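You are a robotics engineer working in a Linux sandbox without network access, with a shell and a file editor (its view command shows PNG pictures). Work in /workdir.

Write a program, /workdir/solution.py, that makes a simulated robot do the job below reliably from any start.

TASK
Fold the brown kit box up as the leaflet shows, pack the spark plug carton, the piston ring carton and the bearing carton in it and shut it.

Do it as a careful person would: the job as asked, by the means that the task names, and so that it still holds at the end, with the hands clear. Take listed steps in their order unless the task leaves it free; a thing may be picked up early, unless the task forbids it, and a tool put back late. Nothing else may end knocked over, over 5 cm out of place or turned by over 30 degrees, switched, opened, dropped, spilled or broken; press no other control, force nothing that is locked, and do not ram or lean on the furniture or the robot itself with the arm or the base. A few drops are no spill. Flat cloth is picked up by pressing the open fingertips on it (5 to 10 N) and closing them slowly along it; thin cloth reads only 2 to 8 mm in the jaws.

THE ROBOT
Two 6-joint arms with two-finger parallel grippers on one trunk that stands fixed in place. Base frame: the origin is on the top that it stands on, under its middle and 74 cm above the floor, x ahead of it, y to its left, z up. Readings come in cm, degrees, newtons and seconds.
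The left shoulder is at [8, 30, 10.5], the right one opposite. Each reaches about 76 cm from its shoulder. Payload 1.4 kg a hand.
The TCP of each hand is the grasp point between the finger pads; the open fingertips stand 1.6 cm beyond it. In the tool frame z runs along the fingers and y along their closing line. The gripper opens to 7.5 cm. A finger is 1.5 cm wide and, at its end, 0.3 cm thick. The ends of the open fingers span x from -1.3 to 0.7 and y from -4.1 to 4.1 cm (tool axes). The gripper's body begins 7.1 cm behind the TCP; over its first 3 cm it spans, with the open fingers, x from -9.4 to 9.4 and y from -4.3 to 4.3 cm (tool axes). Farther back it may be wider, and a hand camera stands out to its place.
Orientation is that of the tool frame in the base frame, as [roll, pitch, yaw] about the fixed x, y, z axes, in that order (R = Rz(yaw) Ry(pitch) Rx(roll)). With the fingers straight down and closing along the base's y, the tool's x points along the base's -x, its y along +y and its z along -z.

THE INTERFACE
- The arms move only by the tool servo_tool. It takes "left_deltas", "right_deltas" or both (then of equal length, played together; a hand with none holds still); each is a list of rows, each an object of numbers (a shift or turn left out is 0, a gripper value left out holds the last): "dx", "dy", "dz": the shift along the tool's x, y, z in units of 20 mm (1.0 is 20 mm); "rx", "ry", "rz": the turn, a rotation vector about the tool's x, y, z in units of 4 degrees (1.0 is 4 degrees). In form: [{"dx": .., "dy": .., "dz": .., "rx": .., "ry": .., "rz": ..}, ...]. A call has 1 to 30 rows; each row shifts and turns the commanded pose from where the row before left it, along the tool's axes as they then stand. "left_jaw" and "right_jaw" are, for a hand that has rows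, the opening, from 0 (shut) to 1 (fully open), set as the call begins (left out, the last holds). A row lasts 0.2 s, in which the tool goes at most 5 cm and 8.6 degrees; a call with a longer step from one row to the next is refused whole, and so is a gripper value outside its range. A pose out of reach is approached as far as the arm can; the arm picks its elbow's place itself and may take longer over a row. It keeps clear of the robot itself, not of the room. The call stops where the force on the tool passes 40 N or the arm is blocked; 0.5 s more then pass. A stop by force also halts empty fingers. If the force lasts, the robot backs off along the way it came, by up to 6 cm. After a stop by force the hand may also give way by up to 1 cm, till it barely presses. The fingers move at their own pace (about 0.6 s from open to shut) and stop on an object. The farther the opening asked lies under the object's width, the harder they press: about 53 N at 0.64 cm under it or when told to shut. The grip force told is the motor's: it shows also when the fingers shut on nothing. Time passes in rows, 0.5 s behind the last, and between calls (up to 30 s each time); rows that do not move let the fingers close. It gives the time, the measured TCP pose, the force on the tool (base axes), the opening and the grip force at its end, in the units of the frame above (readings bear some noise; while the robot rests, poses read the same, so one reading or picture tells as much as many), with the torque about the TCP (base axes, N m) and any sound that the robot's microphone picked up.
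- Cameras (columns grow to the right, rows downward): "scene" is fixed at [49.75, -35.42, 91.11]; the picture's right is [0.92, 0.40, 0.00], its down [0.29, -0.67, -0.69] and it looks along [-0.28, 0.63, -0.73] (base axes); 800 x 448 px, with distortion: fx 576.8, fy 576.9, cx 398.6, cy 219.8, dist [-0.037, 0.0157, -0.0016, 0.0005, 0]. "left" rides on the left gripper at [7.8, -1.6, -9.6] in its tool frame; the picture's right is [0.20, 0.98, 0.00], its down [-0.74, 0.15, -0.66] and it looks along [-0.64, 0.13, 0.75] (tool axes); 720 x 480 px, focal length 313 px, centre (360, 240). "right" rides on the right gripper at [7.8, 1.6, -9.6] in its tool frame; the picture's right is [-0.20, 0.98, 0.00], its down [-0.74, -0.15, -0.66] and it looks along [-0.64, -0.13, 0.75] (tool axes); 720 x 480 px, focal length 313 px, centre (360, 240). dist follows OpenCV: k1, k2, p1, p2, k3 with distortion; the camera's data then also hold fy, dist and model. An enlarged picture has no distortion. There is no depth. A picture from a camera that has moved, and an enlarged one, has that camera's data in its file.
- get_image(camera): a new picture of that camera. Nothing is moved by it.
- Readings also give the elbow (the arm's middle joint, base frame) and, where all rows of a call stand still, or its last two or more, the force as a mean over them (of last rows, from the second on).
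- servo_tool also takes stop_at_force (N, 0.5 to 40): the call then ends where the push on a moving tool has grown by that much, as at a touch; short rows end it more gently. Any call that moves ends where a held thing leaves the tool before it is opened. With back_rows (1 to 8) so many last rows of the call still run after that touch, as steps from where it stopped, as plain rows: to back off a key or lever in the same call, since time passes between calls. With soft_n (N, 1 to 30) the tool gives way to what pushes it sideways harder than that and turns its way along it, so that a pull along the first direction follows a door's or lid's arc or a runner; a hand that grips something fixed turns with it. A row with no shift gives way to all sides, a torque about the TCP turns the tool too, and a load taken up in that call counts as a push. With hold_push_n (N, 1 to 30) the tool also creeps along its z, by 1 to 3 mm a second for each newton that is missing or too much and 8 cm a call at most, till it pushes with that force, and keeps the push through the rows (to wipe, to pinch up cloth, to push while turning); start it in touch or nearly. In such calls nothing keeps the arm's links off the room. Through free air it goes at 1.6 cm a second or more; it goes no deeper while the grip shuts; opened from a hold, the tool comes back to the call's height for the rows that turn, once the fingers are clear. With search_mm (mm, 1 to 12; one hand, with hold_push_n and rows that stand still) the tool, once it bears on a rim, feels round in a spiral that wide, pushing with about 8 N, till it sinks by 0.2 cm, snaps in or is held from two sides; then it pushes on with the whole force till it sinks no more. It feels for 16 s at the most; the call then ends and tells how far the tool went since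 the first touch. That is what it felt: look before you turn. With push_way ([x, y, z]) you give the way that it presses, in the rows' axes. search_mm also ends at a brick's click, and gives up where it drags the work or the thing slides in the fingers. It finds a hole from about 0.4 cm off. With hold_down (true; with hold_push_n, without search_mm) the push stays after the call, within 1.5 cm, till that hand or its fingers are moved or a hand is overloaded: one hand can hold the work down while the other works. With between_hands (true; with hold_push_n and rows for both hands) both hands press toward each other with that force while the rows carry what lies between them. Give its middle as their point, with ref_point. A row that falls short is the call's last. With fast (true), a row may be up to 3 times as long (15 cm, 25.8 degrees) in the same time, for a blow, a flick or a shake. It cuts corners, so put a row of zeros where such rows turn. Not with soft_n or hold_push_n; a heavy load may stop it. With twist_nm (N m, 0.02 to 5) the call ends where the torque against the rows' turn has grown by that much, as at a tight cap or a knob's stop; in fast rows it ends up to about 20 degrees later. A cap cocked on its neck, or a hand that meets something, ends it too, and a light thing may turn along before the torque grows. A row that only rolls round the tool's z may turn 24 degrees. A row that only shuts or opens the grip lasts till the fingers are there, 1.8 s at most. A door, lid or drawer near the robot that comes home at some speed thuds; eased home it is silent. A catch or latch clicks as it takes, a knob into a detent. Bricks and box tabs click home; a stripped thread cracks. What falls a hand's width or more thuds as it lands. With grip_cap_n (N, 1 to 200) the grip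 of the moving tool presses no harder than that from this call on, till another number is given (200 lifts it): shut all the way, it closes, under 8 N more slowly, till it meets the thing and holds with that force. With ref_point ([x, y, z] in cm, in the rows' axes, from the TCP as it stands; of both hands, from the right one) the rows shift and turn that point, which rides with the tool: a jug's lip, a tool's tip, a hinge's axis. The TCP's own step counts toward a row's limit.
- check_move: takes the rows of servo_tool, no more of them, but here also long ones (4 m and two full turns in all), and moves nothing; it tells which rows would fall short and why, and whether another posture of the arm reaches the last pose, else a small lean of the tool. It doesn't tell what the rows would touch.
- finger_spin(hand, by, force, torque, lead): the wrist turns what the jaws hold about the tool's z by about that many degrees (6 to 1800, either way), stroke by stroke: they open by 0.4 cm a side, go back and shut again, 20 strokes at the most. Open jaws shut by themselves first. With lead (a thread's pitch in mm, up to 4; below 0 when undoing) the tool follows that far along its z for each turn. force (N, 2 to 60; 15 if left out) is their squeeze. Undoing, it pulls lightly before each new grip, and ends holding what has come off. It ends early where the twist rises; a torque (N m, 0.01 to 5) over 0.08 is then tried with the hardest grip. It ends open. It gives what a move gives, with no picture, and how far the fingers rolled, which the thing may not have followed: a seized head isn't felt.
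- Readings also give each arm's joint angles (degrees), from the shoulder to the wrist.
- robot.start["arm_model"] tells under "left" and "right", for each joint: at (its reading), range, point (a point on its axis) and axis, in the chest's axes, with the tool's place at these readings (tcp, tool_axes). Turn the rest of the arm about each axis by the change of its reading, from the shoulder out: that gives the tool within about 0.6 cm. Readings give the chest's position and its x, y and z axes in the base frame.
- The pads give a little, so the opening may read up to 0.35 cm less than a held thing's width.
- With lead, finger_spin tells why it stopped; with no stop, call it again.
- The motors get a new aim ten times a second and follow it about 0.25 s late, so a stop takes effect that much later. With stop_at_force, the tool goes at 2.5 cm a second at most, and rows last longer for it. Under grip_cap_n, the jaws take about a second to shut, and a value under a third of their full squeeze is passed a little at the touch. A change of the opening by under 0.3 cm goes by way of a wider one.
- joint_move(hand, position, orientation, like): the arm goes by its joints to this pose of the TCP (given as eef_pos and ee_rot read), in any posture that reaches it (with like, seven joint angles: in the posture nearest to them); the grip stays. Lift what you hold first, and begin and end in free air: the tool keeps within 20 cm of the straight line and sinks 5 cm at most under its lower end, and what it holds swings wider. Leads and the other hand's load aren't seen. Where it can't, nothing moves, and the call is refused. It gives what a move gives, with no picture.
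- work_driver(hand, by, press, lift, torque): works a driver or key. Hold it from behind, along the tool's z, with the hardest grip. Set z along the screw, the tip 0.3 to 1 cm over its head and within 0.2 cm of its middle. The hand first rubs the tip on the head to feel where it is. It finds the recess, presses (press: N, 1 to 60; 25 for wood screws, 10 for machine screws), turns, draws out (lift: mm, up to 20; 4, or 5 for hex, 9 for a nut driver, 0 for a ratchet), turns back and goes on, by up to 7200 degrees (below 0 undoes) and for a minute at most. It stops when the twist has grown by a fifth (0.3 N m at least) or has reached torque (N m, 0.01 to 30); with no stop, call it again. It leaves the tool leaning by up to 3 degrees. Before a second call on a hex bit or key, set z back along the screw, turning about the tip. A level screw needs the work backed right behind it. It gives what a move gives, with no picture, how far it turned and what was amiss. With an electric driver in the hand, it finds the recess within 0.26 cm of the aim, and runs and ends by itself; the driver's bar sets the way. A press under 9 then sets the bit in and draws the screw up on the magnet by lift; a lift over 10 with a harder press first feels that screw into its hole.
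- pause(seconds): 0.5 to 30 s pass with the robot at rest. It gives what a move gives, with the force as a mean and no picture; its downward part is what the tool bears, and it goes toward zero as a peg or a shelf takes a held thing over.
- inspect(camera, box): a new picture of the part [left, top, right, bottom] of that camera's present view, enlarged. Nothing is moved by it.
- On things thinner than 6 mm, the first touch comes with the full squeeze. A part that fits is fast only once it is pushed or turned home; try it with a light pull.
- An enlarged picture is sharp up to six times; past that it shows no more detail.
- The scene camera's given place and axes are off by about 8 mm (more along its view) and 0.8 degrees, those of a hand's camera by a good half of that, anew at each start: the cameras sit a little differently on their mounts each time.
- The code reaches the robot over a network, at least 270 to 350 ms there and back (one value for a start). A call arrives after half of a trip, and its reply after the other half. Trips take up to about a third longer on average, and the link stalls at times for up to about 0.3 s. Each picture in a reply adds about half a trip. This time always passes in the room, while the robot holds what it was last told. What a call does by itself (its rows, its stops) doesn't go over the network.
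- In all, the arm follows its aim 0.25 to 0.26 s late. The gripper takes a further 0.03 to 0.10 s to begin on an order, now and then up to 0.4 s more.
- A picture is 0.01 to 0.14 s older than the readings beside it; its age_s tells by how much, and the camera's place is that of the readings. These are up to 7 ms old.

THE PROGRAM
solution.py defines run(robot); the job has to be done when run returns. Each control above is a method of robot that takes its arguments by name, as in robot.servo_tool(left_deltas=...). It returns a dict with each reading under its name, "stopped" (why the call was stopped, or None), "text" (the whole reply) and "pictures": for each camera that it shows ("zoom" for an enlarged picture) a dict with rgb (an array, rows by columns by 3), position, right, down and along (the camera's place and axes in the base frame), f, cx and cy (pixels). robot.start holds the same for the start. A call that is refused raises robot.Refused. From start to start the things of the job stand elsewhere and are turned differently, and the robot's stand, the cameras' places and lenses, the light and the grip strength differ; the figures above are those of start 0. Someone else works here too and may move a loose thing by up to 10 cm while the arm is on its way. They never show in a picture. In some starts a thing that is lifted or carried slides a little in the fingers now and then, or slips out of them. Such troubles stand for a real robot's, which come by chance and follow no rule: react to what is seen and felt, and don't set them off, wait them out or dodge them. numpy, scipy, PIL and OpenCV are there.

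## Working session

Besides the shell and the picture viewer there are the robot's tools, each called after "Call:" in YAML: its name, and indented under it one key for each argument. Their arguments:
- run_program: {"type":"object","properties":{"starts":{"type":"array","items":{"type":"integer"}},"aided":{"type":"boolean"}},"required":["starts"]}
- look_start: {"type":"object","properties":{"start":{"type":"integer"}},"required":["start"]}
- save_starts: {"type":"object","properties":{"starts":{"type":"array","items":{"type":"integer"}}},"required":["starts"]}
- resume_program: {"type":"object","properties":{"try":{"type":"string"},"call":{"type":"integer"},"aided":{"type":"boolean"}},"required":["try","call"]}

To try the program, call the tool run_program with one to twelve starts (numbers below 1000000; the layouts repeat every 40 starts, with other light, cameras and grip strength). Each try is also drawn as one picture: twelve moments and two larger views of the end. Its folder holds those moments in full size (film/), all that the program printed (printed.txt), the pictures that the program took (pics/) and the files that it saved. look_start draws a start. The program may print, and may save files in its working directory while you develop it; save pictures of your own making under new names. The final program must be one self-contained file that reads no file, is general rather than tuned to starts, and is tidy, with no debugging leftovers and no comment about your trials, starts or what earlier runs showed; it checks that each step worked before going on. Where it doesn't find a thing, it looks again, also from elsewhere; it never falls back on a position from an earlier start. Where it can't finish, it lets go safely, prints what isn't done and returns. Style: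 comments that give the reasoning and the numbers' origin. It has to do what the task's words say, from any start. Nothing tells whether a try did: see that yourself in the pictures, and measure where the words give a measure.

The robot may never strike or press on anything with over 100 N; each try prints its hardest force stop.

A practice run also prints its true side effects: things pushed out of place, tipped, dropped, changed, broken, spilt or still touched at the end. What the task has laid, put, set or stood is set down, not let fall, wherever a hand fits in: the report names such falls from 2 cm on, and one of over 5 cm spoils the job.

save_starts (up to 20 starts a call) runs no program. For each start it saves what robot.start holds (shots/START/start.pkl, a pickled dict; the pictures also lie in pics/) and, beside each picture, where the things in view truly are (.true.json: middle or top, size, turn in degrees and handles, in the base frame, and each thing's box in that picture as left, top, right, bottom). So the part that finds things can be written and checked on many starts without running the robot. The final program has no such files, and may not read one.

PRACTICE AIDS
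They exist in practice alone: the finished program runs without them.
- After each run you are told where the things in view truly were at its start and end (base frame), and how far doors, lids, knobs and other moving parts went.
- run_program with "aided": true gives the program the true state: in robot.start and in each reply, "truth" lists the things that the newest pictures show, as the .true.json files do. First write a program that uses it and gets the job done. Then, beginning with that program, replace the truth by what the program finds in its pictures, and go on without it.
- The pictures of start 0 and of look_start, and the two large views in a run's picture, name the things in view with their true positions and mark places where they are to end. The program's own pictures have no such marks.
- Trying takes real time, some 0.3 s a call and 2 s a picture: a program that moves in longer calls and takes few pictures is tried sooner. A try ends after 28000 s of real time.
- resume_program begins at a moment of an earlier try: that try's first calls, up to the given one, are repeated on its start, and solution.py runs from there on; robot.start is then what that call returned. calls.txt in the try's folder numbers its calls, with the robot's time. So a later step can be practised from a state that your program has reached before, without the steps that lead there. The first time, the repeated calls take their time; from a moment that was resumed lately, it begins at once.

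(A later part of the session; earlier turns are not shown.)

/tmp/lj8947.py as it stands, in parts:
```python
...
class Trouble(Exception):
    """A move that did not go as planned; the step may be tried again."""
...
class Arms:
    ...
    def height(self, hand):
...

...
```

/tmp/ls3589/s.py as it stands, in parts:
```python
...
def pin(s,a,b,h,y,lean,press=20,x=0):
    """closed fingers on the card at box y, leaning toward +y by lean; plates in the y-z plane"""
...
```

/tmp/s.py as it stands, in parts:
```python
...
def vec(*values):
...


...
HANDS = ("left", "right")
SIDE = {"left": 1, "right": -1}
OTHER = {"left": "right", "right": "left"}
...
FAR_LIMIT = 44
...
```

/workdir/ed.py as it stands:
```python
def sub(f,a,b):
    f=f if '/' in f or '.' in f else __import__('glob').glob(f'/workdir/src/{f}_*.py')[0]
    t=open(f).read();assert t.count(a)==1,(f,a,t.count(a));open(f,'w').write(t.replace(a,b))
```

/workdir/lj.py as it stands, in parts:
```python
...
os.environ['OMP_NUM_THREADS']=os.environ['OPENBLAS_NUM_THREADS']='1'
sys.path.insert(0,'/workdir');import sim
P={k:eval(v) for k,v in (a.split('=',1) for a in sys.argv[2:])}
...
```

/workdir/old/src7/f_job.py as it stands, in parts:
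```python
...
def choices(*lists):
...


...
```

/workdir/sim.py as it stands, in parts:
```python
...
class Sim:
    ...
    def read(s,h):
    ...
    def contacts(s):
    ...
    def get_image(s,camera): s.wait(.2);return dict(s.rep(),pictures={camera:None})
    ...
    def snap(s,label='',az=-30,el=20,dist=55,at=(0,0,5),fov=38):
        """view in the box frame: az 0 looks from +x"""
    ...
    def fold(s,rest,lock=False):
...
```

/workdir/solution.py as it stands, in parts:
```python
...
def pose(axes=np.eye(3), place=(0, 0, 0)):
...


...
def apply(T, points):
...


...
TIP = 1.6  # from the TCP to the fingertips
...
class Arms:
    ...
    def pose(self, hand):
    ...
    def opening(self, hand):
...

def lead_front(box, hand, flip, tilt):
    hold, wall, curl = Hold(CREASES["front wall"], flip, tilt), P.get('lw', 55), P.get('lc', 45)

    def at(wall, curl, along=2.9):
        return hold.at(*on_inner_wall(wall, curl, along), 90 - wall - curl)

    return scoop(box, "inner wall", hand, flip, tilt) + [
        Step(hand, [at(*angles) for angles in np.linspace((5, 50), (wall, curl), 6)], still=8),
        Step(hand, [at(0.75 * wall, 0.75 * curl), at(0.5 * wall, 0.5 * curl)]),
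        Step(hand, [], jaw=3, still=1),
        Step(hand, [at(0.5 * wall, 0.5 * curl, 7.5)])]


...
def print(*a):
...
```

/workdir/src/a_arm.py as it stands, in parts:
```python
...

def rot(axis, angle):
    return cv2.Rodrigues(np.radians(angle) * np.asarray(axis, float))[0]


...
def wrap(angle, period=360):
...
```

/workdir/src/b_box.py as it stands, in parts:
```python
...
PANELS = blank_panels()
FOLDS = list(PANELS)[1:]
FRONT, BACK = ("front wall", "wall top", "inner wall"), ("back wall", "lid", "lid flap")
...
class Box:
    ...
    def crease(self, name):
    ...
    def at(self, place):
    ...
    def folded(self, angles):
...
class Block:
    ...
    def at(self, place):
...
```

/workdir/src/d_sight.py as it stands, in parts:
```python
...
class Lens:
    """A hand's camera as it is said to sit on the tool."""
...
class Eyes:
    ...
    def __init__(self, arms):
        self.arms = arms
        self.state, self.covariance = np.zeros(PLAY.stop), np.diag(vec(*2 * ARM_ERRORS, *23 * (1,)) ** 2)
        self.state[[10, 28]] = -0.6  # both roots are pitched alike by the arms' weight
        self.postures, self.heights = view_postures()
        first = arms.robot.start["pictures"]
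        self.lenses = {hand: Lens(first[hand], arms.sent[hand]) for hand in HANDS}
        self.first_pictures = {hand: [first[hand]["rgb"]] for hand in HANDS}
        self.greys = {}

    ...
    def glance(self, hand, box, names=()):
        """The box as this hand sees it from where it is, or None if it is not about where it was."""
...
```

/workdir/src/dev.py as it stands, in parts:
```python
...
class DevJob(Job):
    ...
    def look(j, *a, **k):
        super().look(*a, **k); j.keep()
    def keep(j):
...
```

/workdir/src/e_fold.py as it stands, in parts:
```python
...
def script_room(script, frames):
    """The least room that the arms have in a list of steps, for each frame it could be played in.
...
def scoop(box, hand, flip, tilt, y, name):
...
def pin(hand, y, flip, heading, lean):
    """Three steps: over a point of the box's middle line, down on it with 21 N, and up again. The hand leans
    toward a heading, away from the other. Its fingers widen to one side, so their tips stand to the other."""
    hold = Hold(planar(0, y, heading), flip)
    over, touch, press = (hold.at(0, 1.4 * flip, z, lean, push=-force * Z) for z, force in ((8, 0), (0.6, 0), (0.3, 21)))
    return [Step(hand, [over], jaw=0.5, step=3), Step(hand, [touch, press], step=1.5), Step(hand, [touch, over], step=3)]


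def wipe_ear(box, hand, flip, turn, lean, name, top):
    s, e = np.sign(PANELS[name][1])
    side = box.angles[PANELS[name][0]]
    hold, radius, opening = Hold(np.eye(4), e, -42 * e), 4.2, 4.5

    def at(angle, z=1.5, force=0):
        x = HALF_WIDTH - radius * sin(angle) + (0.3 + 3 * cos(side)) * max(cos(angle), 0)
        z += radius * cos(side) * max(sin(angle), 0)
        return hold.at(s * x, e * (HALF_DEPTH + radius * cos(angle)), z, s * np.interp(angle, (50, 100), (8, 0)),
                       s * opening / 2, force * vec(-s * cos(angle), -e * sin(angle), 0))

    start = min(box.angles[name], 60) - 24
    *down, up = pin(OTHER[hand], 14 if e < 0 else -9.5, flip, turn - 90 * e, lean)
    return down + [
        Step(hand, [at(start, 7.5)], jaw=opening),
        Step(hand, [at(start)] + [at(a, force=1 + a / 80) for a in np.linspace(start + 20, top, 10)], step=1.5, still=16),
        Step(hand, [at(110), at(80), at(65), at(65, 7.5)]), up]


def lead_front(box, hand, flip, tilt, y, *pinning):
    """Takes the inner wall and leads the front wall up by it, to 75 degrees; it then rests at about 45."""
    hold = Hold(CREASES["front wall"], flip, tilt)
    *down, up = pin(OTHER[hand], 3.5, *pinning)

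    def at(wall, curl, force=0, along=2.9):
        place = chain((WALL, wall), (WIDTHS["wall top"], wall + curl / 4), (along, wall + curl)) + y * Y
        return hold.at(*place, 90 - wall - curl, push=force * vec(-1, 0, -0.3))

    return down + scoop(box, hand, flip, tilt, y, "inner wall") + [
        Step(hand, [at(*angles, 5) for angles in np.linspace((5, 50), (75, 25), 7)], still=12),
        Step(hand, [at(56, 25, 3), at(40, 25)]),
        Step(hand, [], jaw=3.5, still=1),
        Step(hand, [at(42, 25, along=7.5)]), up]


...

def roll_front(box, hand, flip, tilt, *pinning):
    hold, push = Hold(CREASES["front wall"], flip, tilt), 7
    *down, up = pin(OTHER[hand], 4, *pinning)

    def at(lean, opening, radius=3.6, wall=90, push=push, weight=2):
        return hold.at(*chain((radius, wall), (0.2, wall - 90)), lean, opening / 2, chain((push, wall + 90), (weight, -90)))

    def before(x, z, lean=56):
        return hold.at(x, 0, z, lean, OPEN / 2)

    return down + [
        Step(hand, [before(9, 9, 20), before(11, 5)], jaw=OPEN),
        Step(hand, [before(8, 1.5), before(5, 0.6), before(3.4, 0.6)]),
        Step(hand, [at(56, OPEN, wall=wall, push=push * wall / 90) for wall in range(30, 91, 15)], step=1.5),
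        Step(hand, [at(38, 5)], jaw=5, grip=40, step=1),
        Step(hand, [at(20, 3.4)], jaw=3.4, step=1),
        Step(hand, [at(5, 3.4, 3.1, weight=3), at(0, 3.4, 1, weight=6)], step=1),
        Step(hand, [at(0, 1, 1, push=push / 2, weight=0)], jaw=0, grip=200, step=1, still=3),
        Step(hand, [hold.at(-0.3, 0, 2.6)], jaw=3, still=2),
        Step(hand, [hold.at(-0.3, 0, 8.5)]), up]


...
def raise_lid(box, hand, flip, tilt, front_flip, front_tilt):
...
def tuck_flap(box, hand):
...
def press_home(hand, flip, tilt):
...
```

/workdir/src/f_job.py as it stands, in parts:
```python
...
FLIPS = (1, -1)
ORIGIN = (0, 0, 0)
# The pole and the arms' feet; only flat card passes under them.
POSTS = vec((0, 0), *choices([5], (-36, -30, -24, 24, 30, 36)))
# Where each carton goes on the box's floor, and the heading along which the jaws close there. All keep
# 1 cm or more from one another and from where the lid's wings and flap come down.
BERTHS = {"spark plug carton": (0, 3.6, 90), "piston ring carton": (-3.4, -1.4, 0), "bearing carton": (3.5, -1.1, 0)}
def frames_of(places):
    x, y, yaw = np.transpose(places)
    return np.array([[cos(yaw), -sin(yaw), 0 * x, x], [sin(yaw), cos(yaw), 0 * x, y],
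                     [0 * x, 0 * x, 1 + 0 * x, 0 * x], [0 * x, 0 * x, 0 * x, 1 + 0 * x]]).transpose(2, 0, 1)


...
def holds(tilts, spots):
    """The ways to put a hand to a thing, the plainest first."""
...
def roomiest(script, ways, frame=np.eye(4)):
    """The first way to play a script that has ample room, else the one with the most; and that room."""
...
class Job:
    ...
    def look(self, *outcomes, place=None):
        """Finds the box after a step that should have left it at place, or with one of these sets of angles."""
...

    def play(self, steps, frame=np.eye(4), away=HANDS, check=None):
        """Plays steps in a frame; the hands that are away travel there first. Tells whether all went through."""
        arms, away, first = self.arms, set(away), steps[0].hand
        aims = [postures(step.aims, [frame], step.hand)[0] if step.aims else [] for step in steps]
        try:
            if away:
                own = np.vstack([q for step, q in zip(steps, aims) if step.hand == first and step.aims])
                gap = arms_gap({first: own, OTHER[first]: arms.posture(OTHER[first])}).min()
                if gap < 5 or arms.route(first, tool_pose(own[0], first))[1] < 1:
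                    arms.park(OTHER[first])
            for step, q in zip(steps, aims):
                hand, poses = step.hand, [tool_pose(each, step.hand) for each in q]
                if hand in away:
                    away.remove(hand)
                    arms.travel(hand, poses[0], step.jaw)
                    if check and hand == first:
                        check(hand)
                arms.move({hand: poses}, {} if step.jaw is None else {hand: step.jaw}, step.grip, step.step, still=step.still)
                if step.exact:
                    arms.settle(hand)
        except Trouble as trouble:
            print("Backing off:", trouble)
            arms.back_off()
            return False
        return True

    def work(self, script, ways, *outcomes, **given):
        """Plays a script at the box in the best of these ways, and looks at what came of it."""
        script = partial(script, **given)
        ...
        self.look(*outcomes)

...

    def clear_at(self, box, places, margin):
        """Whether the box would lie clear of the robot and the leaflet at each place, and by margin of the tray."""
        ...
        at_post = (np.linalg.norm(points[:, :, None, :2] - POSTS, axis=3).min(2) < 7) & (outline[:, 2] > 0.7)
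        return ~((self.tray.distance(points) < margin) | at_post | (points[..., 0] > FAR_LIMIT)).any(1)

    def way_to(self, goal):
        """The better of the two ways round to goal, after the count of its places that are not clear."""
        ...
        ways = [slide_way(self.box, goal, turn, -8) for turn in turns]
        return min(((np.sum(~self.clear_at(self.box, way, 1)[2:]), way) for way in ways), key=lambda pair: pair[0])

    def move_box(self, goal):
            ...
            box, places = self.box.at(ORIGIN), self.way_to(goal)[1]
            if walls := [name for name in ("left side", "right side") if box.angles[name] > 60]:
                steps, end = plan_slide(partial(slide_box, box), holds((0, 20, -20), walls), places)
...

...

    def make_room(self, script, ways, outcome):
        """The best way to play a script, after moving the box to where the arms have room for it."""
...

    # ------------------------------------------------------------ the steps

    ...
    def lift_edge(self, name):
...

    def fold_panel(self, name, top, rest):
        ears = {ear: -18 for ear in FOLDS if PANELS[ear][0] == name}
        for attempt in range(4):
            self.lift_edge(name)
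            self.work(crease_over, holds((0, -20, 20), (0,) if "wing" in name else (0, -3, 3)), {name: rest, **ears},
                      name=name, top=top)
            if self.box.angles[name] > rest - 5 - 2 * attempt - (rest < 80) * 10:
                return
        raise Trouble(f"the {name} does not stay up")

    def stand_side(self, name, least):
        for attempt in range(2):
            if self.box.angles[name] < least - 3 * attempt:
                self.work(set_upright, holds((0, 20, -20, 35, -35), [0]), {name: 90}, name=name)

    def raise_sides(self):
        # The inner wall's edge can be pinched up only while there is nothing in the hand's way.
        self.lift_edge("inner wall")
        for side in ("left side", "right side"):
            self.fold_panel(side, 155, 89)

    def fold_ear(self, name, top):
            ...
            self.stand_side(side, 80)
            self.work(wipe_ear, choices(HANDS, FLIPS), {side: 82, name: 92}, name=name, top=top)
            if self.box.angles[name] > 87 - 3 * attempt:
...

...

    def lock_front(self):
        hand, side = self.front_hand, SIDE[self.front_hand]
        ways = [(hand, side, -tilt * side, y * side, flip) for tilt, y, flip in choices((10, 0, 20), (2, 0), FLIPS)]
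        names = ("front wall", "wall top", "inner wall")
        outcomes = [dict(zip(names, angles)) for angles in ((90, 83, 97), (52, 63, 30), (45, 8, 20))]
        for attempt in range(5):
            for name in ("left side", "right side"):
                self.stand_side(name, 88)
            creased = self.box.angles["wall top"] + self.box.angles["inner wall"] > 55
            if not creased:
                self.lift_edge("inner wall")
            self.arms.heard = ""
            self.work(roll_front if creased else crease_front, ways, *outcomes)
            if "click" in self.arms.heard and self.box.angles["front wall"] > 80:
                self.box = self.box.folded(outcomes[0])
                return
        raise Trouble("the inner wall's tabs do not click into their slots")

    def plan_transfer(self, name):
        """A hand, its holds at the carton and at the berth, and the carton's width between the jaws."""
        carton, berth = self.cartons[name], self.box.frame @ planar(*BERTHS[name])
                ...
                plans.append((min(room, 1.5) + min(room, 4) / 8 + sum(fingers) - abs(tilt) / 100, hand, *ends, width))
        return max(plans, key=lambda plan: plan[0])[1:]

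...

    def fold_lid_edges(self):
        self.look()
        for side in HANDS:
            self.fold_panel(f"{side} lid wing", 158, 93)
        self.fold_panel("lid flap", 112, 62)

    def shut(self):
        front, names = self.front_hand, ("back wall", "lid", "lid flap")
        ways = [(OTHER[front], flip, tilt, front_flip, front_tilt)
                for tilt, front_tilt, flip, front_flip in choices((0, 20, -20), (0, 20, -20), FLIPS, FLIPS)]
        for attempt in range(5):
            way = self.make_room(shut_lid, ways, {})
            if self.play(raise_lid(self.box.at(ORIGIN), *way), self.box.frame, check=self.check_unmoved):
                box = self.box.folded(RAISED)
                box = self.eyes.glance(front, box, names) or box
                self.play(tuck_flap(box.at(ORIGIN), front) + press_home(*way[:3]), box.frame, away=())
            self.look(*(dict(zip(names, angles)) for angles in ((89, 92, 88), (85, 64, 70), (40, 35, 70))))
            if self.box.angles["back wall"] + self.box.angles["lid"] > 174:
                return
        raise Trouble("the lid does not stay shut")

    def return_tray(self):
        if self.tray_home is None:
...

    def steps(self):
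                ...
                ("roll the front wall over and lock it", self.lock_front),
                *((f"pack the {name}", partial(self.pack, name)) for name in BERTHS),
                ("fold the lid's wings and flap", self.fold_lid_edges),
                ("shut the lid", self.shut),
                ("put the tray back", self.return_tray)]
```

```bash
cd /workdir; cat > /tmp/e.py <<'EOF'
import sys,re;sys.path.insert(0,'/workdir')
from ed import sub
sub('e','1.4 * flip, z','1.6 * flip, z')
sub('e','def wipe_ear(box, hand, flip, turn, lean, name, top):','def wipe_ear(box, hand, flip, lean, name, top):')
sub('e','flip, turn - 90 * e, lean)','flip, -90 * e, lean)')
sub('e','def lead_front(box, hand, flip, tilt, y, *pinning):','def lead_front(box, hand, flip, tilt, y):')
sub('e','pin(OTHER[hand], 3.5, *pinning)','pin(OTHER[hand], 4, -flip, 90, 42)')
sub('e','def roll_front(box, hand, flip, tilt, *pinning):','def roll_front(box, hand, flip, tilt):')
sub('e','pin(OTHER[hand], 4, *pinning)','pin(OTHER[hand], 4.3, -flip, 90, 53)')
t=open('src/f_job.py').read()
def put(a,b,new):
    global t
    i=t.index(a);j=t.index(b,i);t=t[:i]+new+t[j:]
put('    def make_room','    # ------------------------------------------------------------ the steps','''    def station(self, script, ways, outcome):
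        """The place for the box that gives the arms most room for a script, for the least sliding."""
        box = self.box.at(ORIGIN)
        places = vec(*choices(range(16, 35, 2), range(-24, 25, 2), range(-180, 180, 8)))
        change = places - self.box.place
        costs = np.hypot(*change.T[:2]) / 40 + abs(wrap(change[:, 2])) / 120
        best = (-np.inf, self.box.place)
        for near in np.array_split(np.argsort(costs), 20):
            if best[0] > AMPLE - costs[near[0]]:
                break
            near = near[self.clear_at(box, places[near], 4.5) & self.clear_at(box.folded(outcome), places[near], 4.5)]
            rooms = np.zeros(len(near))
            for way in ways:
                short = rooms < AMPLE
                rooms[short] = np.maximum(rooms[short], script_room(script(box, *way), frames_of(places[near[short]])))
            worth = np.minimum(rooms, AMPLE) - costs[near]
            for index in np.argsort(-worth)[:4]:
                best = max(best, (worth[index] - self.way_to(places[near[index]])[0] / 2, places[near[index]]), key=first)
        return best[1]

    def make_room(self, script, ways, outcome):
        """The best way to play a script, after moving the box to where the arms have room for it."""
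        for attempt in range(6):
            box = self.box.at(ORIGIN)
            way, room = roomiest(partial(script, box), ways, self.box.frame)
            if room > 1.5 / (1 + attempt) and self.clear_at(box, [self.box.place], 3.5 / (1 + attempt), attempt)[0]:
                return way
            self.move_box(self.station(script, ways, outcome))
        raise Trouble("there is no room for the arms")

''')
put('    def fold_panel','    def stand_side','''    def fold_panel(self, name, top, rest):
        """One hold cannot turn from under a flat panel to far beyond upright, so a first fold goes to 112 degrees only."""
        ways = holds((0, -12, 12, -20, 20), (0,) if "wing" in name else (0, -3, 3))
        ears = {ear: -18 for ear in FOLDS if PANELS[ear][0] == name}
        for attempt in range(5):
            self.lift_edge(name)
            if self.box.angles[name] < 45:
                self.work(crease_over, ways, {name: 62}, name=name, top=112)
            if self.box.angles[name] >= 45 and top > 112:
                self.work(crease_over, ways, {name: rest, **ears}, name=name, top=top)
            if self.box.angles[name] > rest - 5 - 2 * attempt:
                return
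        raise Trouble(f"the {name} does not stay up")

    def far_first(self, names):
        """The arms have most room at the side of the box that is turned away from them."""
        return sorted(names, key=lambda name: -self.box.crease(name)[0, 3])

''')
put('    def lock_front','    def plan_transfer','''    def lock_front(self):
        ways = [(hand, SIDE[hand], -tilt * SIDE[hand]) for tilt, hand in choices((10, 0, 20), HANDS)]
        led, creased, sprung, locked = (dict(zip(FRONT, angles)) for angles in ((45, 5, 18), (25, 62, 12), (52, 63, 30), (90, 83, 97)))
        for attempt in range(9):
            for name in self.far_first(SIDES):
                self.stand_side(name, 88)
            if self.box.angles["wall top"] + self.box.angles["inner wall"] > 55:
                self.arms.heard = ""
                self.work(roll_front, ways, locked, sprung)
                if "click" in self.arms.heard and self.box.angles["front wall"] > 80:
                    self.box = self.box.folded(locked)
                    return
            elif self.box.angles["front wall"] > 30:
                self.work(crease_top, holds((0, 10, -10, 20, -20), (0, -2, 2)), creased)
            else:
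                self.lift_edge("inner wall")
                self.work(lead_front, ways, led)
        raise Trouble("the inner wall's tabs do not click into their slots")

''')
put('    def fold_lid_edges','    def return_tray','''    def fold_lid_edges(self):
        for name in self.far_first(("left lid wing", "right lid wing")):
            self.fold_panel(name, 158, 93)
        self.fold_panel("lid flap", 112, 52)

    def shut(self):
        ways = [(hand, flip, tilt, front_flip, front_tilt)
                for tilt, front_tilt, hand, flip, front_flip in choices((0, 20, -20), (0, 20, -20), HANDS, FLIPS, FLIPS)]
        for attempt in range(5):
            way = self.make_room(shut_lid, ways, {})
            if self.play(raise_lid(self.box.at(ORIGIN), *way), self.box.frame, check=self.check_unmoved):
                box, front = self.box.folded(RAISED), OTHER[way[0]]
                box = self.eyes.glance(front, box, BACK) or box
                self.play(tuck_flap(box.at(ORIGIN), front) + press_home(*way[:3]), box.frame, away=())
            self.look(*(dict(zip(BACK, angles)) for angles in ((89, 92, 88), (85, 64, 70), (40, 35, 70))))
            if self.box.angles["back wall"] + self.box.angles["lid"] > 174:
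                return
        raise Trouble("the lid does not stay shut")

''')
open('src/f_job.py','w').write(t)
sub('e','def lead_front(box, hand, flip, tilt, y):','def lead_front(box, hand, flip, tilt):')
sub('e','(along, wall + curl)) + y * Y','(along, wall + curl))')
sub('e','scoop(box, hand, flip, tilt, y, "inner wall")','scoop(box, hand, flip, tilt, 0, "inner wall")')
sub('f','''        for side in ("left side", "right side"):
            self.fold_panel''','''        for side in self.far_first(SIDES):
            self.fold_panel''')
sub('f','for name in ("left side", "right side") if box.angles[name] > 60]','for name in SIDES if box.angles[name] > 50]')
sub('f','choices(HANDS, FLIPS), {side: 82','choices(HANDS, FLIPS, (20, 35, 50)), {side: 82')
sub('f','''ORIGIN = (0, 0, 0)
''','''ORIGIN = (0, 0, 0)
SIDES = ("left side", "right side")
AMPLE = 3.5  # room that still suffices when the box comes to lie 2 cm or 5 degrees off
''')
sub('f','def clear_at(self, box, places, margin):','def clear_at(self, box, places, margin, slack=0):')
sub('f','(points[..., 0] > FAR_LIMIT)','(points[..., 0] > FAR_LIMIT + min(slack, 1))')
sub('f','key=lambda pair: pair[0])','key=first)')
sub('f','''                *((f"pack the {name}", partial(self.pack, name)) for name in BERTHS),
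                ("fold the lid's wings and flap", self.fold_lid_edges),
''','''                ("fold the lid's wings and flap", self.fold_lid_edges),
                *((f"pack the {name}", partial(self.pack, name)) for name in BERTHS),
''')
sub('f','key=lambda plan: plan[0])','key=first)')
sub('a','''def rot(axis''','''def first(values):
    return values[0]


def rot(axis''')
t=open('src/d_sight.py').read().replace('key=lambda pair: pair[0]','key=first').replace('first = arms.robot.start','pictures = arms.robot.start').replace('Lens(first[hand]','Lens(pictures[hand]').replace('[first[hand]["rgb"]]','[pictures[hand]["rgb"]]');open('src/d_sight.py','w').write(t)
t=open('src/f_job.py').read()
i=t.index('    def play');j=t.index('    def work');t=t[:i]+re.sub(r'\bfirst\b(?!\.)','leader',t[i:j])+t[j:]
t=t.replace('x, y, yaw = np.transpose(places)','x, y, yaw = np.reshape(places, (-1, 3)).T')
open('src/f_job.py','w').write(t)
EOF
python3 /tmp/e.py; time timeout 570 python3 lj.py [15,7] last=4; cut -c1-150 /tmp/lj/15/out.txt | head -120
```

```text
15 60s move box:1  > :5 TROUBLE the inner wall does not come off the bench END clock 167 lfe=0 lbe=0 ls=0 llw=0 rfe=0 rbe=0 rs=0 rlw=0 iw=1 wt=1 fw=-0 lf=0 lid=-0 bw=0
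7 78s move box:1  > :5 TROUBLE the inner wall does not come off the bench END clock 240 lfe=0 lbe=0 ls=0 llw=1 rfe=0 rbe=0 rs=0 rlw=0 iw=0 wt=0 fw=-0 lf=0 lid=-0 bw=0
== 0 find the things and make room call 0 clock 0
13 move tray to [29.5,31,90]
15 spot black [31.7,26.5,13]  z -0.0 0
23 spot black [29.1,31,89]  z -0.0 0
25 look [27,-10.2,138]
25 move box to [24,0,180]
31 look [24.1,-0.1,-178]
34 look [24.1,-0.1,-178]
== 1 raise the sides call 34 clock 59
34 > pinch_up iw right -1 -10 0 room 2.8
45 look [24.3,-1.7,-177] iw=1
45 > pinch_up iw right -1 -10 3 room 2.6
54 look [24.9,-2.9,-176] iw=0
54 > pinch_up iw right -1 -10 3 room 2.9
63 look [25.5,-3.8,-174] iw=1
63 > pinch_up iw right 1 -10 0 room 3.6
72 look [25.5,-5.7,-174] iw=1
72 > pinch_up iw right 1 0 3 room 2.8
81 look [25.5,-7.1,-175] iw=1
TROUBLE the inner wall does not come off the bench
END clock 167 lfe=0 lbe=0 ls=0 llw=0 rfe=0 rbe=0 rs=0 rlw=0 iw=1 wt=1 fw=-0 lf=0 lid=-0 bw=0
real	1m18.475s
user	2m10.123s
sys	0m6.025s
```

```bash
cd /workdir; cat > x/trace.py <<'EOF'
def trace(s,a,names,frame=None,snap=None):
    mv=a.move
    def move(ways,*k,**kw):
        mv(ways,*k,**kw)
        for h in ways:
            if not s.local: s.get_image(camera=h)
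            b=s.box();F=np.linalg.inv(b.crease(frame) if frame else b.frame);T=F@a.pose(h);o=a.opening(h)
            print('  ',s.n,h[0],fm(apply(T,[(0,-o/2,TIP),(0,o/2,TIP)]),2),'o',o,'F',fm(F[:3,:3]@s.last[h+'_contact_force'],0),fm(b.place),*['%s=%.0f'%(short(n),b.angles[n]) for n in names],s.r.contacts() if s.local else '')
            if snap and s.local and a.height(h)<8: s.r.snap(str(s.n),**snap)
    a.move=move
EOF
cat x/trace.py > /tmp/x1.py; cat >> /tmp/x1.py <<'EOF'
def setup(): return Sim((24,0,180),(29.5,31,90))
def exp(s,a,j):
    n=P.get('name','inner wall');trace(s,a,[n],n);j.work(pinch_up, holds((0, -10, 10), (0,)), {n: 24}, name=n)
EOF
python3 lj.py [15] first=1 last=0 x="'/tmp/x1.py'"; cat /tmp/lj/15/out.txt;python3 lj.py [15] first=1 last=0 name="'left side'" x="'/tmp/x1.py'"; cat /tmp/lj/15/out.txt; grep -n "def pinch_up" -A18 runs/031*/solution.py runs/043*/solution.py | cut -d- -f2-
```

```text
15 26s  > :1 DONE END clock 51 lfe=0 lbe=0 ls=0 llw=0 rfe=0 rbe=0 rs=0 rlw=0 iw=0 wt=-0 fw=-0 lf=0 lid=-0 bw=0
13 > pinch_up iw right -1 -10 0 room 2.5
   14 l [[18.16,-10.36,14.75],[25.52,-8.91,14.68]] o 7.5 F [-2,5,-4] [24,0,-180] iw=0 {}
   16 r [[5.77,-0.68,8.79],[-1.72,-0.59,8.47]] o 7.5 F [-11,2,-4] [24,0,-180] iw=0 {}
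   17 r [[5.74,-0.64,2.66],[-1.75,-0.63,3.16]] o 7.5 F [-10,1,-3] [24,0,-180] iw=0 {}
   18 r [[5.6,-0.6,-0.05],[-1.84,-0.34,0.29]] o 7.45 F [-11,2,29] [24,0,-180] iw=0 {}
   19 r [[5.04,-0.46,-0.04],[-1.6,-0.28,0.21]] o 6.65 F [9,-2,31] [24.2,0.4,-179] iw=0 {'front wall/right finger1': 30.4, 'inner wall/right finger-1': 15.7}
   20 r [[4.48,-0.38,2.34],[0.02,-0.26,0.3]] o 4.91 F [16,-2,20] [23.9,0.1,-178] iw=28 {'right finger1/wall top': 11.6, 'inner wall/right finger1': 8.0, 'inner wall/right finger-1': 27.1}
   21 r [[6.65,-0.83,4.16],[0.17,-0.65,0.39]] o 7.5 F [-6,3,1] [24.1,-1.6,-178] iw=0 {'inner wall/right finger1': 0.9}
   22 r [[7.89,-1.38,6.34],[0.71,-1.14,4.18]] o 7.5 F [-8,1,-3] [24.1,-1.6,-178] iw=0 {}
   23 r [[-1.46,-1.22,12.97],[-8.4,1.34,11.74]] o 7.5 F [-1,1,-2] [24.1,-1.6,-178] iw=0 {}
24 look [24.1,-1.6,-178] iw=0
DONE
   25 r [[-50.3,-7.65,14.94],[-42.95,-9.16,14.91]] o 7.5 F [-1,-5,4] [24.1,-1.6,-178] iw=0 {}
END clock 51 lfe=0 lbe=0 ls=0 llw=0 rfe=0 rbe=0 rs=0 rlw=0 iw=0 wt=-0 fw=-0 lf=0 lid=-0 bw=0
15 17s  > :1 DONE END clock 45 lfe=0 lbe=0 ls=5 llw=0 rfe=0 rbe=0 rs=0 rlw=0 iw=-0 wt=-0 fw=0 lf=0 lid=-0 bw=0
13 > pinch_up ls left 1 -10 0 room 5.3
   14 r [[-0.26,-38.66,14.74],[1.21,-31.31,14.73]] o 7.5 F [-6,2,-4] [24,0,-180] ls=0 {}
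   15 l [[-1.53,-0.8,8.82],[5.96,-0.72,8.41]] o 7.5 F [-8,8,-6] [24,0,-180] ls=0 {}
   16 l [[-1.77,-0.38,3.61],[5.72,-0.38,3.14]] o 7.5 F [4,-4,3] [24,0,-180] ls=0 {}
   17 l [[-1.75,-0.36,0.23],[5.71,-0.39,-0.05]] o 7.47 F [-3,-0,31] [24,0,-180] ls=0 {'base/left finger-1': 10.7}
   18 l [[-1.57,-0.35,0.22],[5.27,-0.39,-0.03]] o 6.85 F [4,-3,30] [24.3,0,180] ls=0 {'base/left finger-1': 30.3, 'left finger1/left side': 16.0}
   19 l [[0.17,-0.3,0.43],[3.95,-0.32,3.52]] o 4.88 F [5,-5,27] [23,-0.3,-179] ls=40 {'left finger1/left side': 23.8, 'left finger-1/left side': 24.1}
   20 l [[0.61,-0.95,1.02],[7,-1.06,4.94]] o 7.5 F [-3,4,-1] [22.2,-0.3,-178] ls=5 {}
   21 l [[0.79,-0.94,4.12],[7.98,-1.11,6.22]] o 7.5 F [-5,6,-3] [22.2,-0.3,-178] ls=5 {}
   22 l [[-3.11,7.18,15.9],[1.86,2.59,19.12]] o 7.5 F [1,-5,3] [22.2,-0.3,-178] ls=5 {}
23 look [22.2,-0.3,-178] ls=5
DONE
   24 l [[3.9,31.18,14.96],[2.88,38.61,14.99]] o 7.5 F [6,1,5] [22.2,-0.3,-178] ls=5 {}
END clock 45 lfe=0 lbe=0 ls=5 llw=0 rfe=0 rbe=0 rs=0 rlw=0 iw=-0 wt=-0 fw=0 lf=0 lid=-0 bw=0
runs/031_start15/solution.py:451:def pinch_up(box, name, hand, flip, tilt, y=0):
452-    hold, press = Hold(box.crease(name), flip, tilt), 28
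453-    x = -1.5
454-    width = WIDTHS[name] * cos(box.angles[name]) - x - 0.2
455-
456-    def pressed(opening):
457-        return hold.at(x, y, 0.05, 3, -opening / 2, -press * Z)._replace(point=vec(0, -0.2 * opening * flip, TIP))
458-
459-    return [Step(hand, [hold.at(x, y, 3.5, 3, -OPEN / 2)], jaw=OPEN),
460-            Step(hand, [hold.at(x, y, 0.2, 3, -OPEN / 2), pressed(OPEN)], step=1, still=1),
461-            Step(hand, [pressed(width)], jaw=0, grip=15, still=6),
462-            Step(hand, [hold.at(x, y, 0.05, -lean, -width / 2, -press * Z) for lean in range(0, 41, 8)], step=1),
463-            Step(hand, [hold.at(x, y, 0.2, -30, -OPEN / 2)], jaw=OPEN, still=1),
464-            Step(hand, [hold.at(x, y, 4, -15, -OPEN / 2)])]
465-
466-
467-def scoop(box, name, hand, flip, tilt, y=0, lean=36):
468-    hold, opening = Hold(CREASES[name], flip, tilt), 3.0
469-    edge, _, high = apply(np.linalg.inv(CREASES[name]) @ box.panel(name) @ CREASES[name], WIDTHS[name] * X)
-
runs/043_start15/solution.py:464:def pinch_up(box, name, hand, flip, tilt, y=0):
465-    hold, press = Hold(box.crease(name), flip, tilt), 28
466-    x = -1.5
467-    width = WIDTHS[name] * cos(box.angles[name]) - x - 0.2
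468-
469-    def pressed(opening):
470-        return hold.at(x, y, 0.05, 3, -opening / 2, -press * Z)._replace(point=vec(0, -0.2 * opening * flip, TIP))
471-
472-    return [Step(hand, [hold.at(x, y, 3.5, 3, -OPEN / 2)], jaw=OPEN),
473-            Step(hand, [hold.at(x, y, 0.2, 3, -OPEN / 2), pressed(OPEN)], step=1, still=1),
474-            Step(hand, [pressed(width)], jaw=0, grip=15, still=6),
475-            Step(hand, [hold.at(x, y, 0.05, -lean, -width / 2, -press * Z) for lean in range(0, 41, 8)], step=1),
476-            Step(hand, [hold.at(x, y, 0.2, -30, -OPEN / 2)], jaw=OPEN, still=1),
477-            Step(hand, [hold.at(x, y, 4, -15, -OPEN / 2)])]
478-
479-
480-def scoop(box, name, hand, flip, tilt, y=0, lean=36):
481-    hold, opening = Hold(CREASES[name], flip, tilt), 3.0
482-    edge, _, high = apply(np.linalg.inv(CREASES[name]) @ box.panel(name) @ CREASES[name], WIDTHS[name] * X)
```

```bash
cd /workdir; cat > /tmp/e.py <<'EOF'
import sys,re;sys.path.insert(0,'/workdir')
from ed import sub
sub('/workdir/src/dev.py','''        super().look(*a, **k); j.keep()''','''        if j.s.local and a and list(a[0].values()) == [24]: j.s.r.fold({n: 22 for n in a[0]}, j.s.r.d.eq_active[-1])
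        super().look(*a, **k); j.keep()''')
EOF
python3 /tmp/e.py; ./mk 'fix=1,last=1'; (timeout 1500 python3 lj.py [15,7] > /tmp/lj.out 2>&1 &) ; sleep 200; cut -c1-150 /tmp/lj/15/out.txt | head -120;  cut -c1-150 /tmp/lj/7/out.txt | head -120
```

```text
== 0 find the things and make room call 0 clock 0
13 move tray to [29.5,31,90]
15 spot black [31.7,26.5,13]  z -0.0 0
23 spot black [29.1,31,89]  z -0.0 0
25 look [27,-10.2,138]
25 move box to [24,0,180]
31 look [24.1,-0.1,-178]
34 look [24.1,-0.1,-178]
== 1 raise the sides call 34 clock 59
34 > pinch_up iw right -1 -10 0 room 2.8
45 look [24.3,-1.7,-177] iw=22
45 > pinch_up ls right -1 0 0 room 2.8
54 look [22.6,-1.6,-174] ls=22
54 move box to [22,-2,-156]
61 look [23,-2.6,-158]
61 > crease_over ls left 1 -20 3 room 2.6
72 look [22.9,-2.7,-157] ls=58
72 > crease_over ls left 1 -20 0 room 3.0
83 look [22,-2.9,-157] ls=88 lfe=-2 lbe=-1
83 move box to [26,-2,-172]
93 look [27.2,-1.8,-173]
93 > pinch_up rs left -1 10 0 room 3.9
103 look [27.8,-1.9,-174] rs=22
103 move box to [28,0,156]
113 look [27.9,-0.5,155]
113 > crease_over rs left -1 20 -3 room 3.5
125 look [30.9,-3.7,154] rs=26
125 move box to [28,0,156]
134 look [27.8,0.9,157]
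134 > crease_over rs left -1 20 -3 room 2.4
146 look [28.3,-1.7,156] rs=51
146 move box to [26,-6,44]
156 look [26.6,-5.7,44]
156 > crease_over rs left 1 -20 0 room 5.5
168 look [25.9,-6.5,44] rs=84 rfe=-1 rbe=-1
== 2 fold the ears in call 168 clock 353
168 move box to [28,-10,20]
178 look [28.4,-9.8,20]
178 > wipe_ear lbe left -1 20 room 4.0
190 look [28.9,-10.5,19] ls=88 lbe=1
190 > wipe_ear lbe left -1 20 room 4.4
202 look [29.3,-11.8,21] ls=88 lbe=7
202 > wipe_ear lbe left -1 20 room 4.0
214 look [29.3,-12,21] ls=82 lbe=93
214 > set_upright rs left 1 -35 0 room 5.9
224 look [28.5,-11.6,21] rs=84
224 > wipe_ear rbe left -1 20 room 4.1
236 look [28.5,-11.7,21] rs=80 rbe=95
236 move box to [30,-10,4]
246 look [30.3,-9,4]
246 > wipe_ear lfe right 1 20 room 4.4
259 look [30.3,-9.1,4] ls=82 lfe=93
259 > set_upright rs right 1 20 0 room 2.8
268 look [29,-9.7,3] rs=85
268 > wipe_ear rfe right 1 20 room 2.7
280 look [29,-9.8,3] rs=79 rfe=93
== 3 roll the front wall over and lock it call 280 clock 585
280 > set_upright rs right 1 20 0 room 2.7
289 look [27.7,-10.4,2] rs=85
289 > set_upright ls right 1 0 0 room 4.2
299 look [28.6,-10.1,2] ls=88
299 > lead_front  right -1 10 room 4.3
315 look [28.8,-10.7,1] fw=35 wt=1 iw=23
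315 > set_upright rs right 1 20 0 room 2.7
325 look [27.6,-11,0] rs=85
325 > set_upright ls right 1 0 0 room 4.2
334 look [28,-10.8,0] ls=88
334 > crease_top  right -1 10 0 room 3.2
  ! 341 ["ARM TOUCH {('left side', 'right6'): 4.7}"]
  ! 342 ["ARM TOUCH {('left side', 'right6'): 4.3}"]
  ! 343 ["ARM TOUCH {('left side', 'right6'): 1.3}"]
== 0 find the things and make room call 0 clock 0
13 move tray to [29.5,-31,90]
15 spot black [23.6,-26.9,7]  z -0.0 0
23 spot black [28.9,-31.2,89]  z -0.0 0
25 look [15.9,6.9,-94]
25 move box to [24,0,0]
32 look [23.3,4.2,-18]
38 look [23.2,3.9,-17]
44 look [23.1,3.8,-17]
50 look [23.1,3.7,-16]
56 look [23.1,3.5,-16]
62 look [23,3.4,-15]
68 look [23,3.3,-15]
74 look [23.1,3.2,-14]
78 look [23.1,3.2,-14]
== 1 raise the sides call 78 clock 142
78 > pinch_up iw left -1 10 3 room 3.2
88 look [23.1,4.6,-12] iw=22
88 > pinch_up rs left 1 0 0 room 3.7
97 look [21.8,4.9,-14] rs=22
97 move box to [20,4,-20]
103 look [21,4.2,-16]
103 > crease_over rs right -1 20 -3 room 1.7
115 look [21,4.1,-17] rs=58
115 > crease_over rs right -1 20 -3 room 2.6
  ! 120 ["ARM TOUCH {('inner wall', 'right6'): 13.1}"]
  ! 121 ["ARM TOUCH {('inner wall', 'right6'): 4.5}"]
  ! 122 ["ARM TOUCH {('inner wall', 'right6'): 3.4}"]
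126 look [20.3,4.5,-17] rs=90 rfe=-1 rbe=-0
126 move box to [26,2,-12]
135 look [26.8,1.8,-13]
135 > pinch_up ls right 1 0 3 room 3.3
144 look [27.4,1.9,-11] ls=22
144 move box to [30,0,20]
154 look [30.5,0.6,21]
154 > crease_over ls right 1 -12 3 room 2.8
166 look [30.3,0.7,23] ls=59
166 move box to [26,14,36]
175 look [25.1,14.9,38]
175 > crease_over ls left -1 12 3 room 3.5
  ! 181 ["ARM TOUCH {('left4', 'right front ear'): 30.9, ('left4', 'right side'): 25.6}"]
  ! 182 ["ARM TOUCH {('left4', 'right side'): 35.1}"]
  ! 183 ["ARM TOUCH {('left4', 'right side'): 9.3}"]
187 look [26.3,14.8,38] ls=87 lfe=-1 lbe=-1
== 2 fold the ears in call 187 clock 370
187 move box to [32,12,4]
196 look [32.9,11.8,4]
196 > wipe_ear lbe left -1 20 room 4.6
209 look [32.9,11.8,4] ls=82 lbe=95
209 move box to [32,10,4]
219 look [32.3,8.6,5]
219 > wipe_ear rbe left -1 20 room 4.4
231 look [32.3,8.6,5] rs=82 rbe=96
231 > wipe_ear lfe right 1 20 room 6.1
243 look [32.3,8.6,5] ls=81 lfe=94
243 > wipe_ear rfe right 1 20 room 2.8
255 look [32.4,8.6,5] rs=81 rfe=94
== 3 roll the front wall over and lock it call 255 clock 518
255 > set_upright rs left 1 -35 0 room 4.6
264 look [31.1,8.9,5] rs=89
264 > set_upright ls left -1 0 0 room 4.0
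273 look [32,8.2,5] ls=88
273 > lead_front  right -1 20 room 3.6
288 look [32.3,7.4,4] fw=38 wt=1 iw=23
288 move box to [32,8,4]
298 look [32.2,8.4,5]
298 > set_upright rs left 1 -20 0 room 3.8
307 look [30.8,8.5,6] rs=88
307 > set_upright ls left -1 0 0 room 4.0
316 look [31.4,7.9,6] ls=88
316 move box to [30,6,20]
325 look [30,4.8,20]
325 > crease_top  right -1 20 0 room 4.2
  ! 333 ["ARM TOUCH {('left side', 'right6'): 1.8}"]
  ! 334 ["ARM TOUCH {('left side', 'right6'): 0.7}"]
  ! 335 ["ARM TOUCH {('left side', 'right6'): 1.3}"]
339 look [30.3,5.1,20] fw=23 wt=51 iw=20
339 > set_upright rs left 1 -20 0 room 6.7
349 look [29.1,4.8,20] rs=90
349 > set_upright ls left -1 0 0 room 3.6
358 look [29.9,4.2,20] ls=88
358 > roll_front  right -1 10 room 3.3
375 look [33.5,-30.3,-10] fw=54 wt=31 iw=83
375 move box to [26,-6,-12]
384 look [28.9,-11.7,138]
```

```bash
cd /workdir; pkill -f lj.py; tail -n +62 /tmp/lj/15/out.txt | cut -c1-150 | head -40;  cat x/trace.py > /tmp/x1.py; cat >> /tmp/x1.py <<'EOF'
def setup():
    if P['n']==15: r=Sim((28.4,-9.8,20),(29.5,31,90));r.fold({'left side':88,'right side':84,'inner wall':22})
    else: r=Sim((29.9,4.2,20),(29.5,-31,90));r.fold({'side':89,'ear':94,'inner wall':20,'wall top':51,'front wall':23})
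    return r
def exp(s,a,j):
    j.eyes.view_of=lambda *a,**k:0
    if P['n']==15: n='left back ear';trace(s,a,[n],snap=dict(az=120,el=30));j.work(wipe_ear, choices(HANDS, FLIPS, (20, 35, 50)), {n: 92}, name=n, top=146)
    else: trace(s,a,FRONT);j.work(roll_front,[('right',-1,10)],{})
EOF
python3 lj.py [15,7] first=1 last=0 x="'/tmp/x1.py'"; cat /tmp/lj/15/out.txt /tmp/lj/7/out.txt | cut -c1-250
```

```text
299 > lead_front  right -1 10 room 4.3
315 look [28.8,-10.7,1] fw=35 wt=1 iw=23
315 > set_upright rs right 1 20 0 room 2.7
325 look [27.6,-11,0] rs=85
325 > set_upright ls right 1 0 0 room 4.2
334 look [28,-10.8,0] ls=88
334 > crease_top  right -1 10 0 room 3.2
  ! 341 ["ARM TOUCH {('left side', 'right6'): 4.7}"]
  ! 342 ["ARM TOUCH {('left side', 'right6'): 4.3}"]
  ! 343 ["ARM TOUCH {('left side', 'right6'): 1.3}"]
347 look [27.7,-11,1] fw=30 wt=48 iw=19
347 > set_upright rs right 1 20 0 room 2.6
  ! 350 ["ARM TOUCH {('inner wall', 'right6'): 1.8}"]
  ! 352 ["ARM TOUCH {('inner wall', 'right6'): 1.2}"]
356 look [26.6,-11.5,0] rs=85
356 > set_upright ls right 1 0 0 room 4.3
365 look [27.9,-10.8,1] ls=88
365 > roll_front  right -1 10 room 3.4
15 15s  > :1 DONE END clock 46 lfe=0 lbe=-0 ls=94 llw=0 rfe=-0 rbe=0 rs=84 rlw=0 iw=22 wt=1 fw=0 lf=0 lid=1 bw=-2
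7 16s  > :1 DONE END clock 48 lfe=100 lbe=94 ls=91 llw=0 rfe=97 rbe=94 rs=86 rlw=0 iw=91 wt=44 fw=24 lf=2 lid=2 bw=2
13 > wipe_ear lbe left -1 20 room 4.3
   14 r [[-1.54,-9.8,8.75],[-1.53,-9.33,8.92]] o 0.5 F [-6,3,-3] [28.4,-9.8,20] lbe=-0 {}
   15 r [[-1.7,-9.76,8.07],[-1.7,-9.29,8.24]] o 0.5 F [1,0,3] [28.4,-9.8,20] lbe=-0 {}
   16 r [[-2.15,-9.73,0.38],[-2.15,-9.32,0.53]] o 0.44 F [2,-1,25] [28.4,-9.8,20] lbe=0 {'front wall/right finger-1': 24.5}
   17 l [[-11.37,10.51,8.49],[-6.91,10.52,9.08]] o 4.5 F [1,-0,4] [28.4,-9.8,20] lbe=-0 {'front wall/right finger-1': 25.6}
   18 l [[-11.25,10.45,7.71],[-6.79,10.45,8.35]] o 4.5 F [1,0,3] [28.4,-9.8,20] lbe=-0 {'front wall/right finger-1': 25.6}
   20 l [[-8.45,8.93,0.91],[-3.88,8.76,0.67]] o 4.58 F [-0,20,15] [28.5,-10.6,20] lbe=21 {'back wall/left back ear': 6.9, 'left back ear/left finger-1': 10.8, 'front wall/right finger-1': 27.1, 'back wall/left finger1': 12.8}
   21 l [[-6.43,8.5,8.76],[-1.95,8.55,9.2]] o 4.5 F [-1,0,-2] [29.1,-10.5,19] lbe=-0 {'front wall/right finger-1': 25.3}
   22 r [[-1.41,-9.06,8.04],[-1.42,-8.59,8.21]] o 0.5 F [-2,-0,-3] [29.1,-10.5,19] lbe=-0 {}
22 look [29.1,-10.5,19] lbe=-0
DONE
   23 l [[18.88,39.21,14.88],[19.58,43.66,14.87]] o 4.5 F [-6,1,-5] [29.1,-10.5,19] lbe=-0 {}
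   24 r [[-3.73,-24.72,15.12],[-3.49,-24.29,15.12]] o 0.5 F [-1,1,-3] [29.1,-10.5,19] lbe=-0 {}
END clock 46 lfe=0 lbe=-0 ls=94 llw=0 rfe=-0 rbe=0 rs=84 rlw=0 iw=22 wt=1 fw=0 lf=0 lid=1 bw=-2
13 > roll_front  right -1 10 room 3.3
   14 l [[-1.75,4.4,8.88],[-1.76,4.71,8.49]] o 0.5 F [1,3,5] [29.9,4.2,20] fw=23 wt=51 iw=20 {}
   15 l [[-1.7,4.27,8.04],[-1.71,4.57,7.64]] o 0.5 F [1,3,4] [29.9,4.2,20] fw=23 wt=51 iw=20 {}
   16 l [[-2.11,4.65,0.83],[-2.11,4.88,0.52]] o 0.38 F [-0,8,34] [30,3.9,19] fw=23 wt=51 iw=20 {'base/left finger1': 28.2}
   17 r [[0.77,-15.64,9],[0.84,-8.59,11.53]] o 7.5 F [-6,0,-3] [30,3.8,19] fw=23 wt=51 iw=20 {'base/left finger1': 25.7}
   18 r [[0.98,-17.85,4.78],[1.01,-13.58,10.94]] o 7.5 F [2,0,1] [30,3.8,19] fw=23 wt=51 iw=20 {'base/left finger1': 24.8}
   19 r [[0.55,-9.84,0.85],[0.46,-5.63,7.06]] o 7.5 F [6,-4,1] [30.1,3.7,19] fw=24 wt=51 iw=20 {'base/left finger1': 24.3}
   20 r [[0.65,-7.81,2.99],[0.7,-3.33,9]] o 7.5 F [4,-12,2] [30.1,3.8,19] fw=75 wt=51 iw=20 {'base/left finger1': 41.7, 'front wall/right finger-1': 8.8}
   21 r [[0.77,-8.73,2.88],[0.73,-4.42,5.92]] o 5.27 F [-2,-13,-2] [30.1,4.1,18] fw=54 wt=72 iw=46 {'base/left finger1': 41.1, 'inner wall/left front ear': 8.1, 'inner wall/right front ear': 8.4, 'front wall/right finger-1': 25.9, 'inner wall/right f
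   22 r [[0.7,-8.12,4.93],[0.67,-3.46,6.88]] o 5.05 F [-6,-17,6] [30.1,4.2,18] fw=59 wt=52 iw=68 {'base/left back ear': 1.6, 'base/left finger1': 44.8, 'inner wall/left front ear': 24.9, 'inner wall/right front ear': 26.6, 'front wall/right finger-1'
   23 r [[0.82,-8.84,2.99],[0.79,-3.45,3.08]] o 5.39 F [1,-15,16] [30.3,4.1,18] fw=69 wt=40 iw=74 {'base/left back ear': 6.9, 'base/right back ear': 5.0, 'base/left finger1': 31.0, 'inner wall/left front ear': 12.1, 'inner wall/right front ear': 10.0
   24 r [[0.85,-9.02,3.01],[0.83,-3.62,3.09]] o 5.4 F [5,-2,8] [30.7,4.1,19] fw=67 wt=44 iw=71 {'base/left finger1': 31.2, 'inner wall/right front ear': 3.9, 'front wall/right finger-1': 20.6, 'right finger-1/wall top': 15.7, 'inner wall/right finger
   25 r [[0.87,-9.07,3.13],[0.84,-3.68,3.14]] o 5.39 F [-5,-4,-4] [30.7,4,19] fw=67 wt=44 iw=71 {'base/left finger1': 25.8, 'inner wall/right front ear': 4.1, 'front wall/right finger-1': 23.0, 'right finger-1/wall top': 19.7, 'inner wall/right finge
   26 r [[0.68,-8.87,7.82],[0.72,-3.52,7.82]] o 5.35 F [-4,-3,-9] [30.6,3.9,19] fw=44 wt=43 iw=74 {'base/left finger1': 28.8, 'front wall/right finger-1': 18.0, 'right finger-1/wall top': 23.7, 'inner wall/right finger1': 42.3}
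   27 l [[-1.7,3.89,8.87],[-1.7,4.18,8.46]] o 0.5 F [1,-0,-4] [30.2,4.2,19] fw=38 wt=44 iw=80 {'inner wall/right front ear': 2.4, 'front wall/right finger-1': 9.0, 'right finger-1/wall top': 32.8, 'inner wall/right finger1': 41.5}
27 look [30.2,4.2,19]
DONE
   28 l [[13.61,27.25,14.87],[13.68,27.74,14.87]] o 0.5 F [-6,-0,-5] [30.1,4.3,19] fw=39 wt=43 iw=81 {'inner wall/right front ear': 2.2, 'front wall/right finger-1': 8.8, 'right finger-1/wall top': 33.3, 'inner wall/right finger1': 41.9}
   29 r [[0.66,-10.05,15.16],[0.64,-4.9,15.15]] o 5.15 F [5,0,3] [34.5,-27.6,-11] fw=24 wt=43 iw=92 {'right finger-1/wall top': 41.8, 'inner wall/right finger1': 41.5}
END clock 48 lfe=100 lbe=94 ls=91 llw=0 rfe=97 rbe=94 rs=86 rlw=0 iw=91 wt=44 fw=24 lf=2 lid=2 bw=2
```

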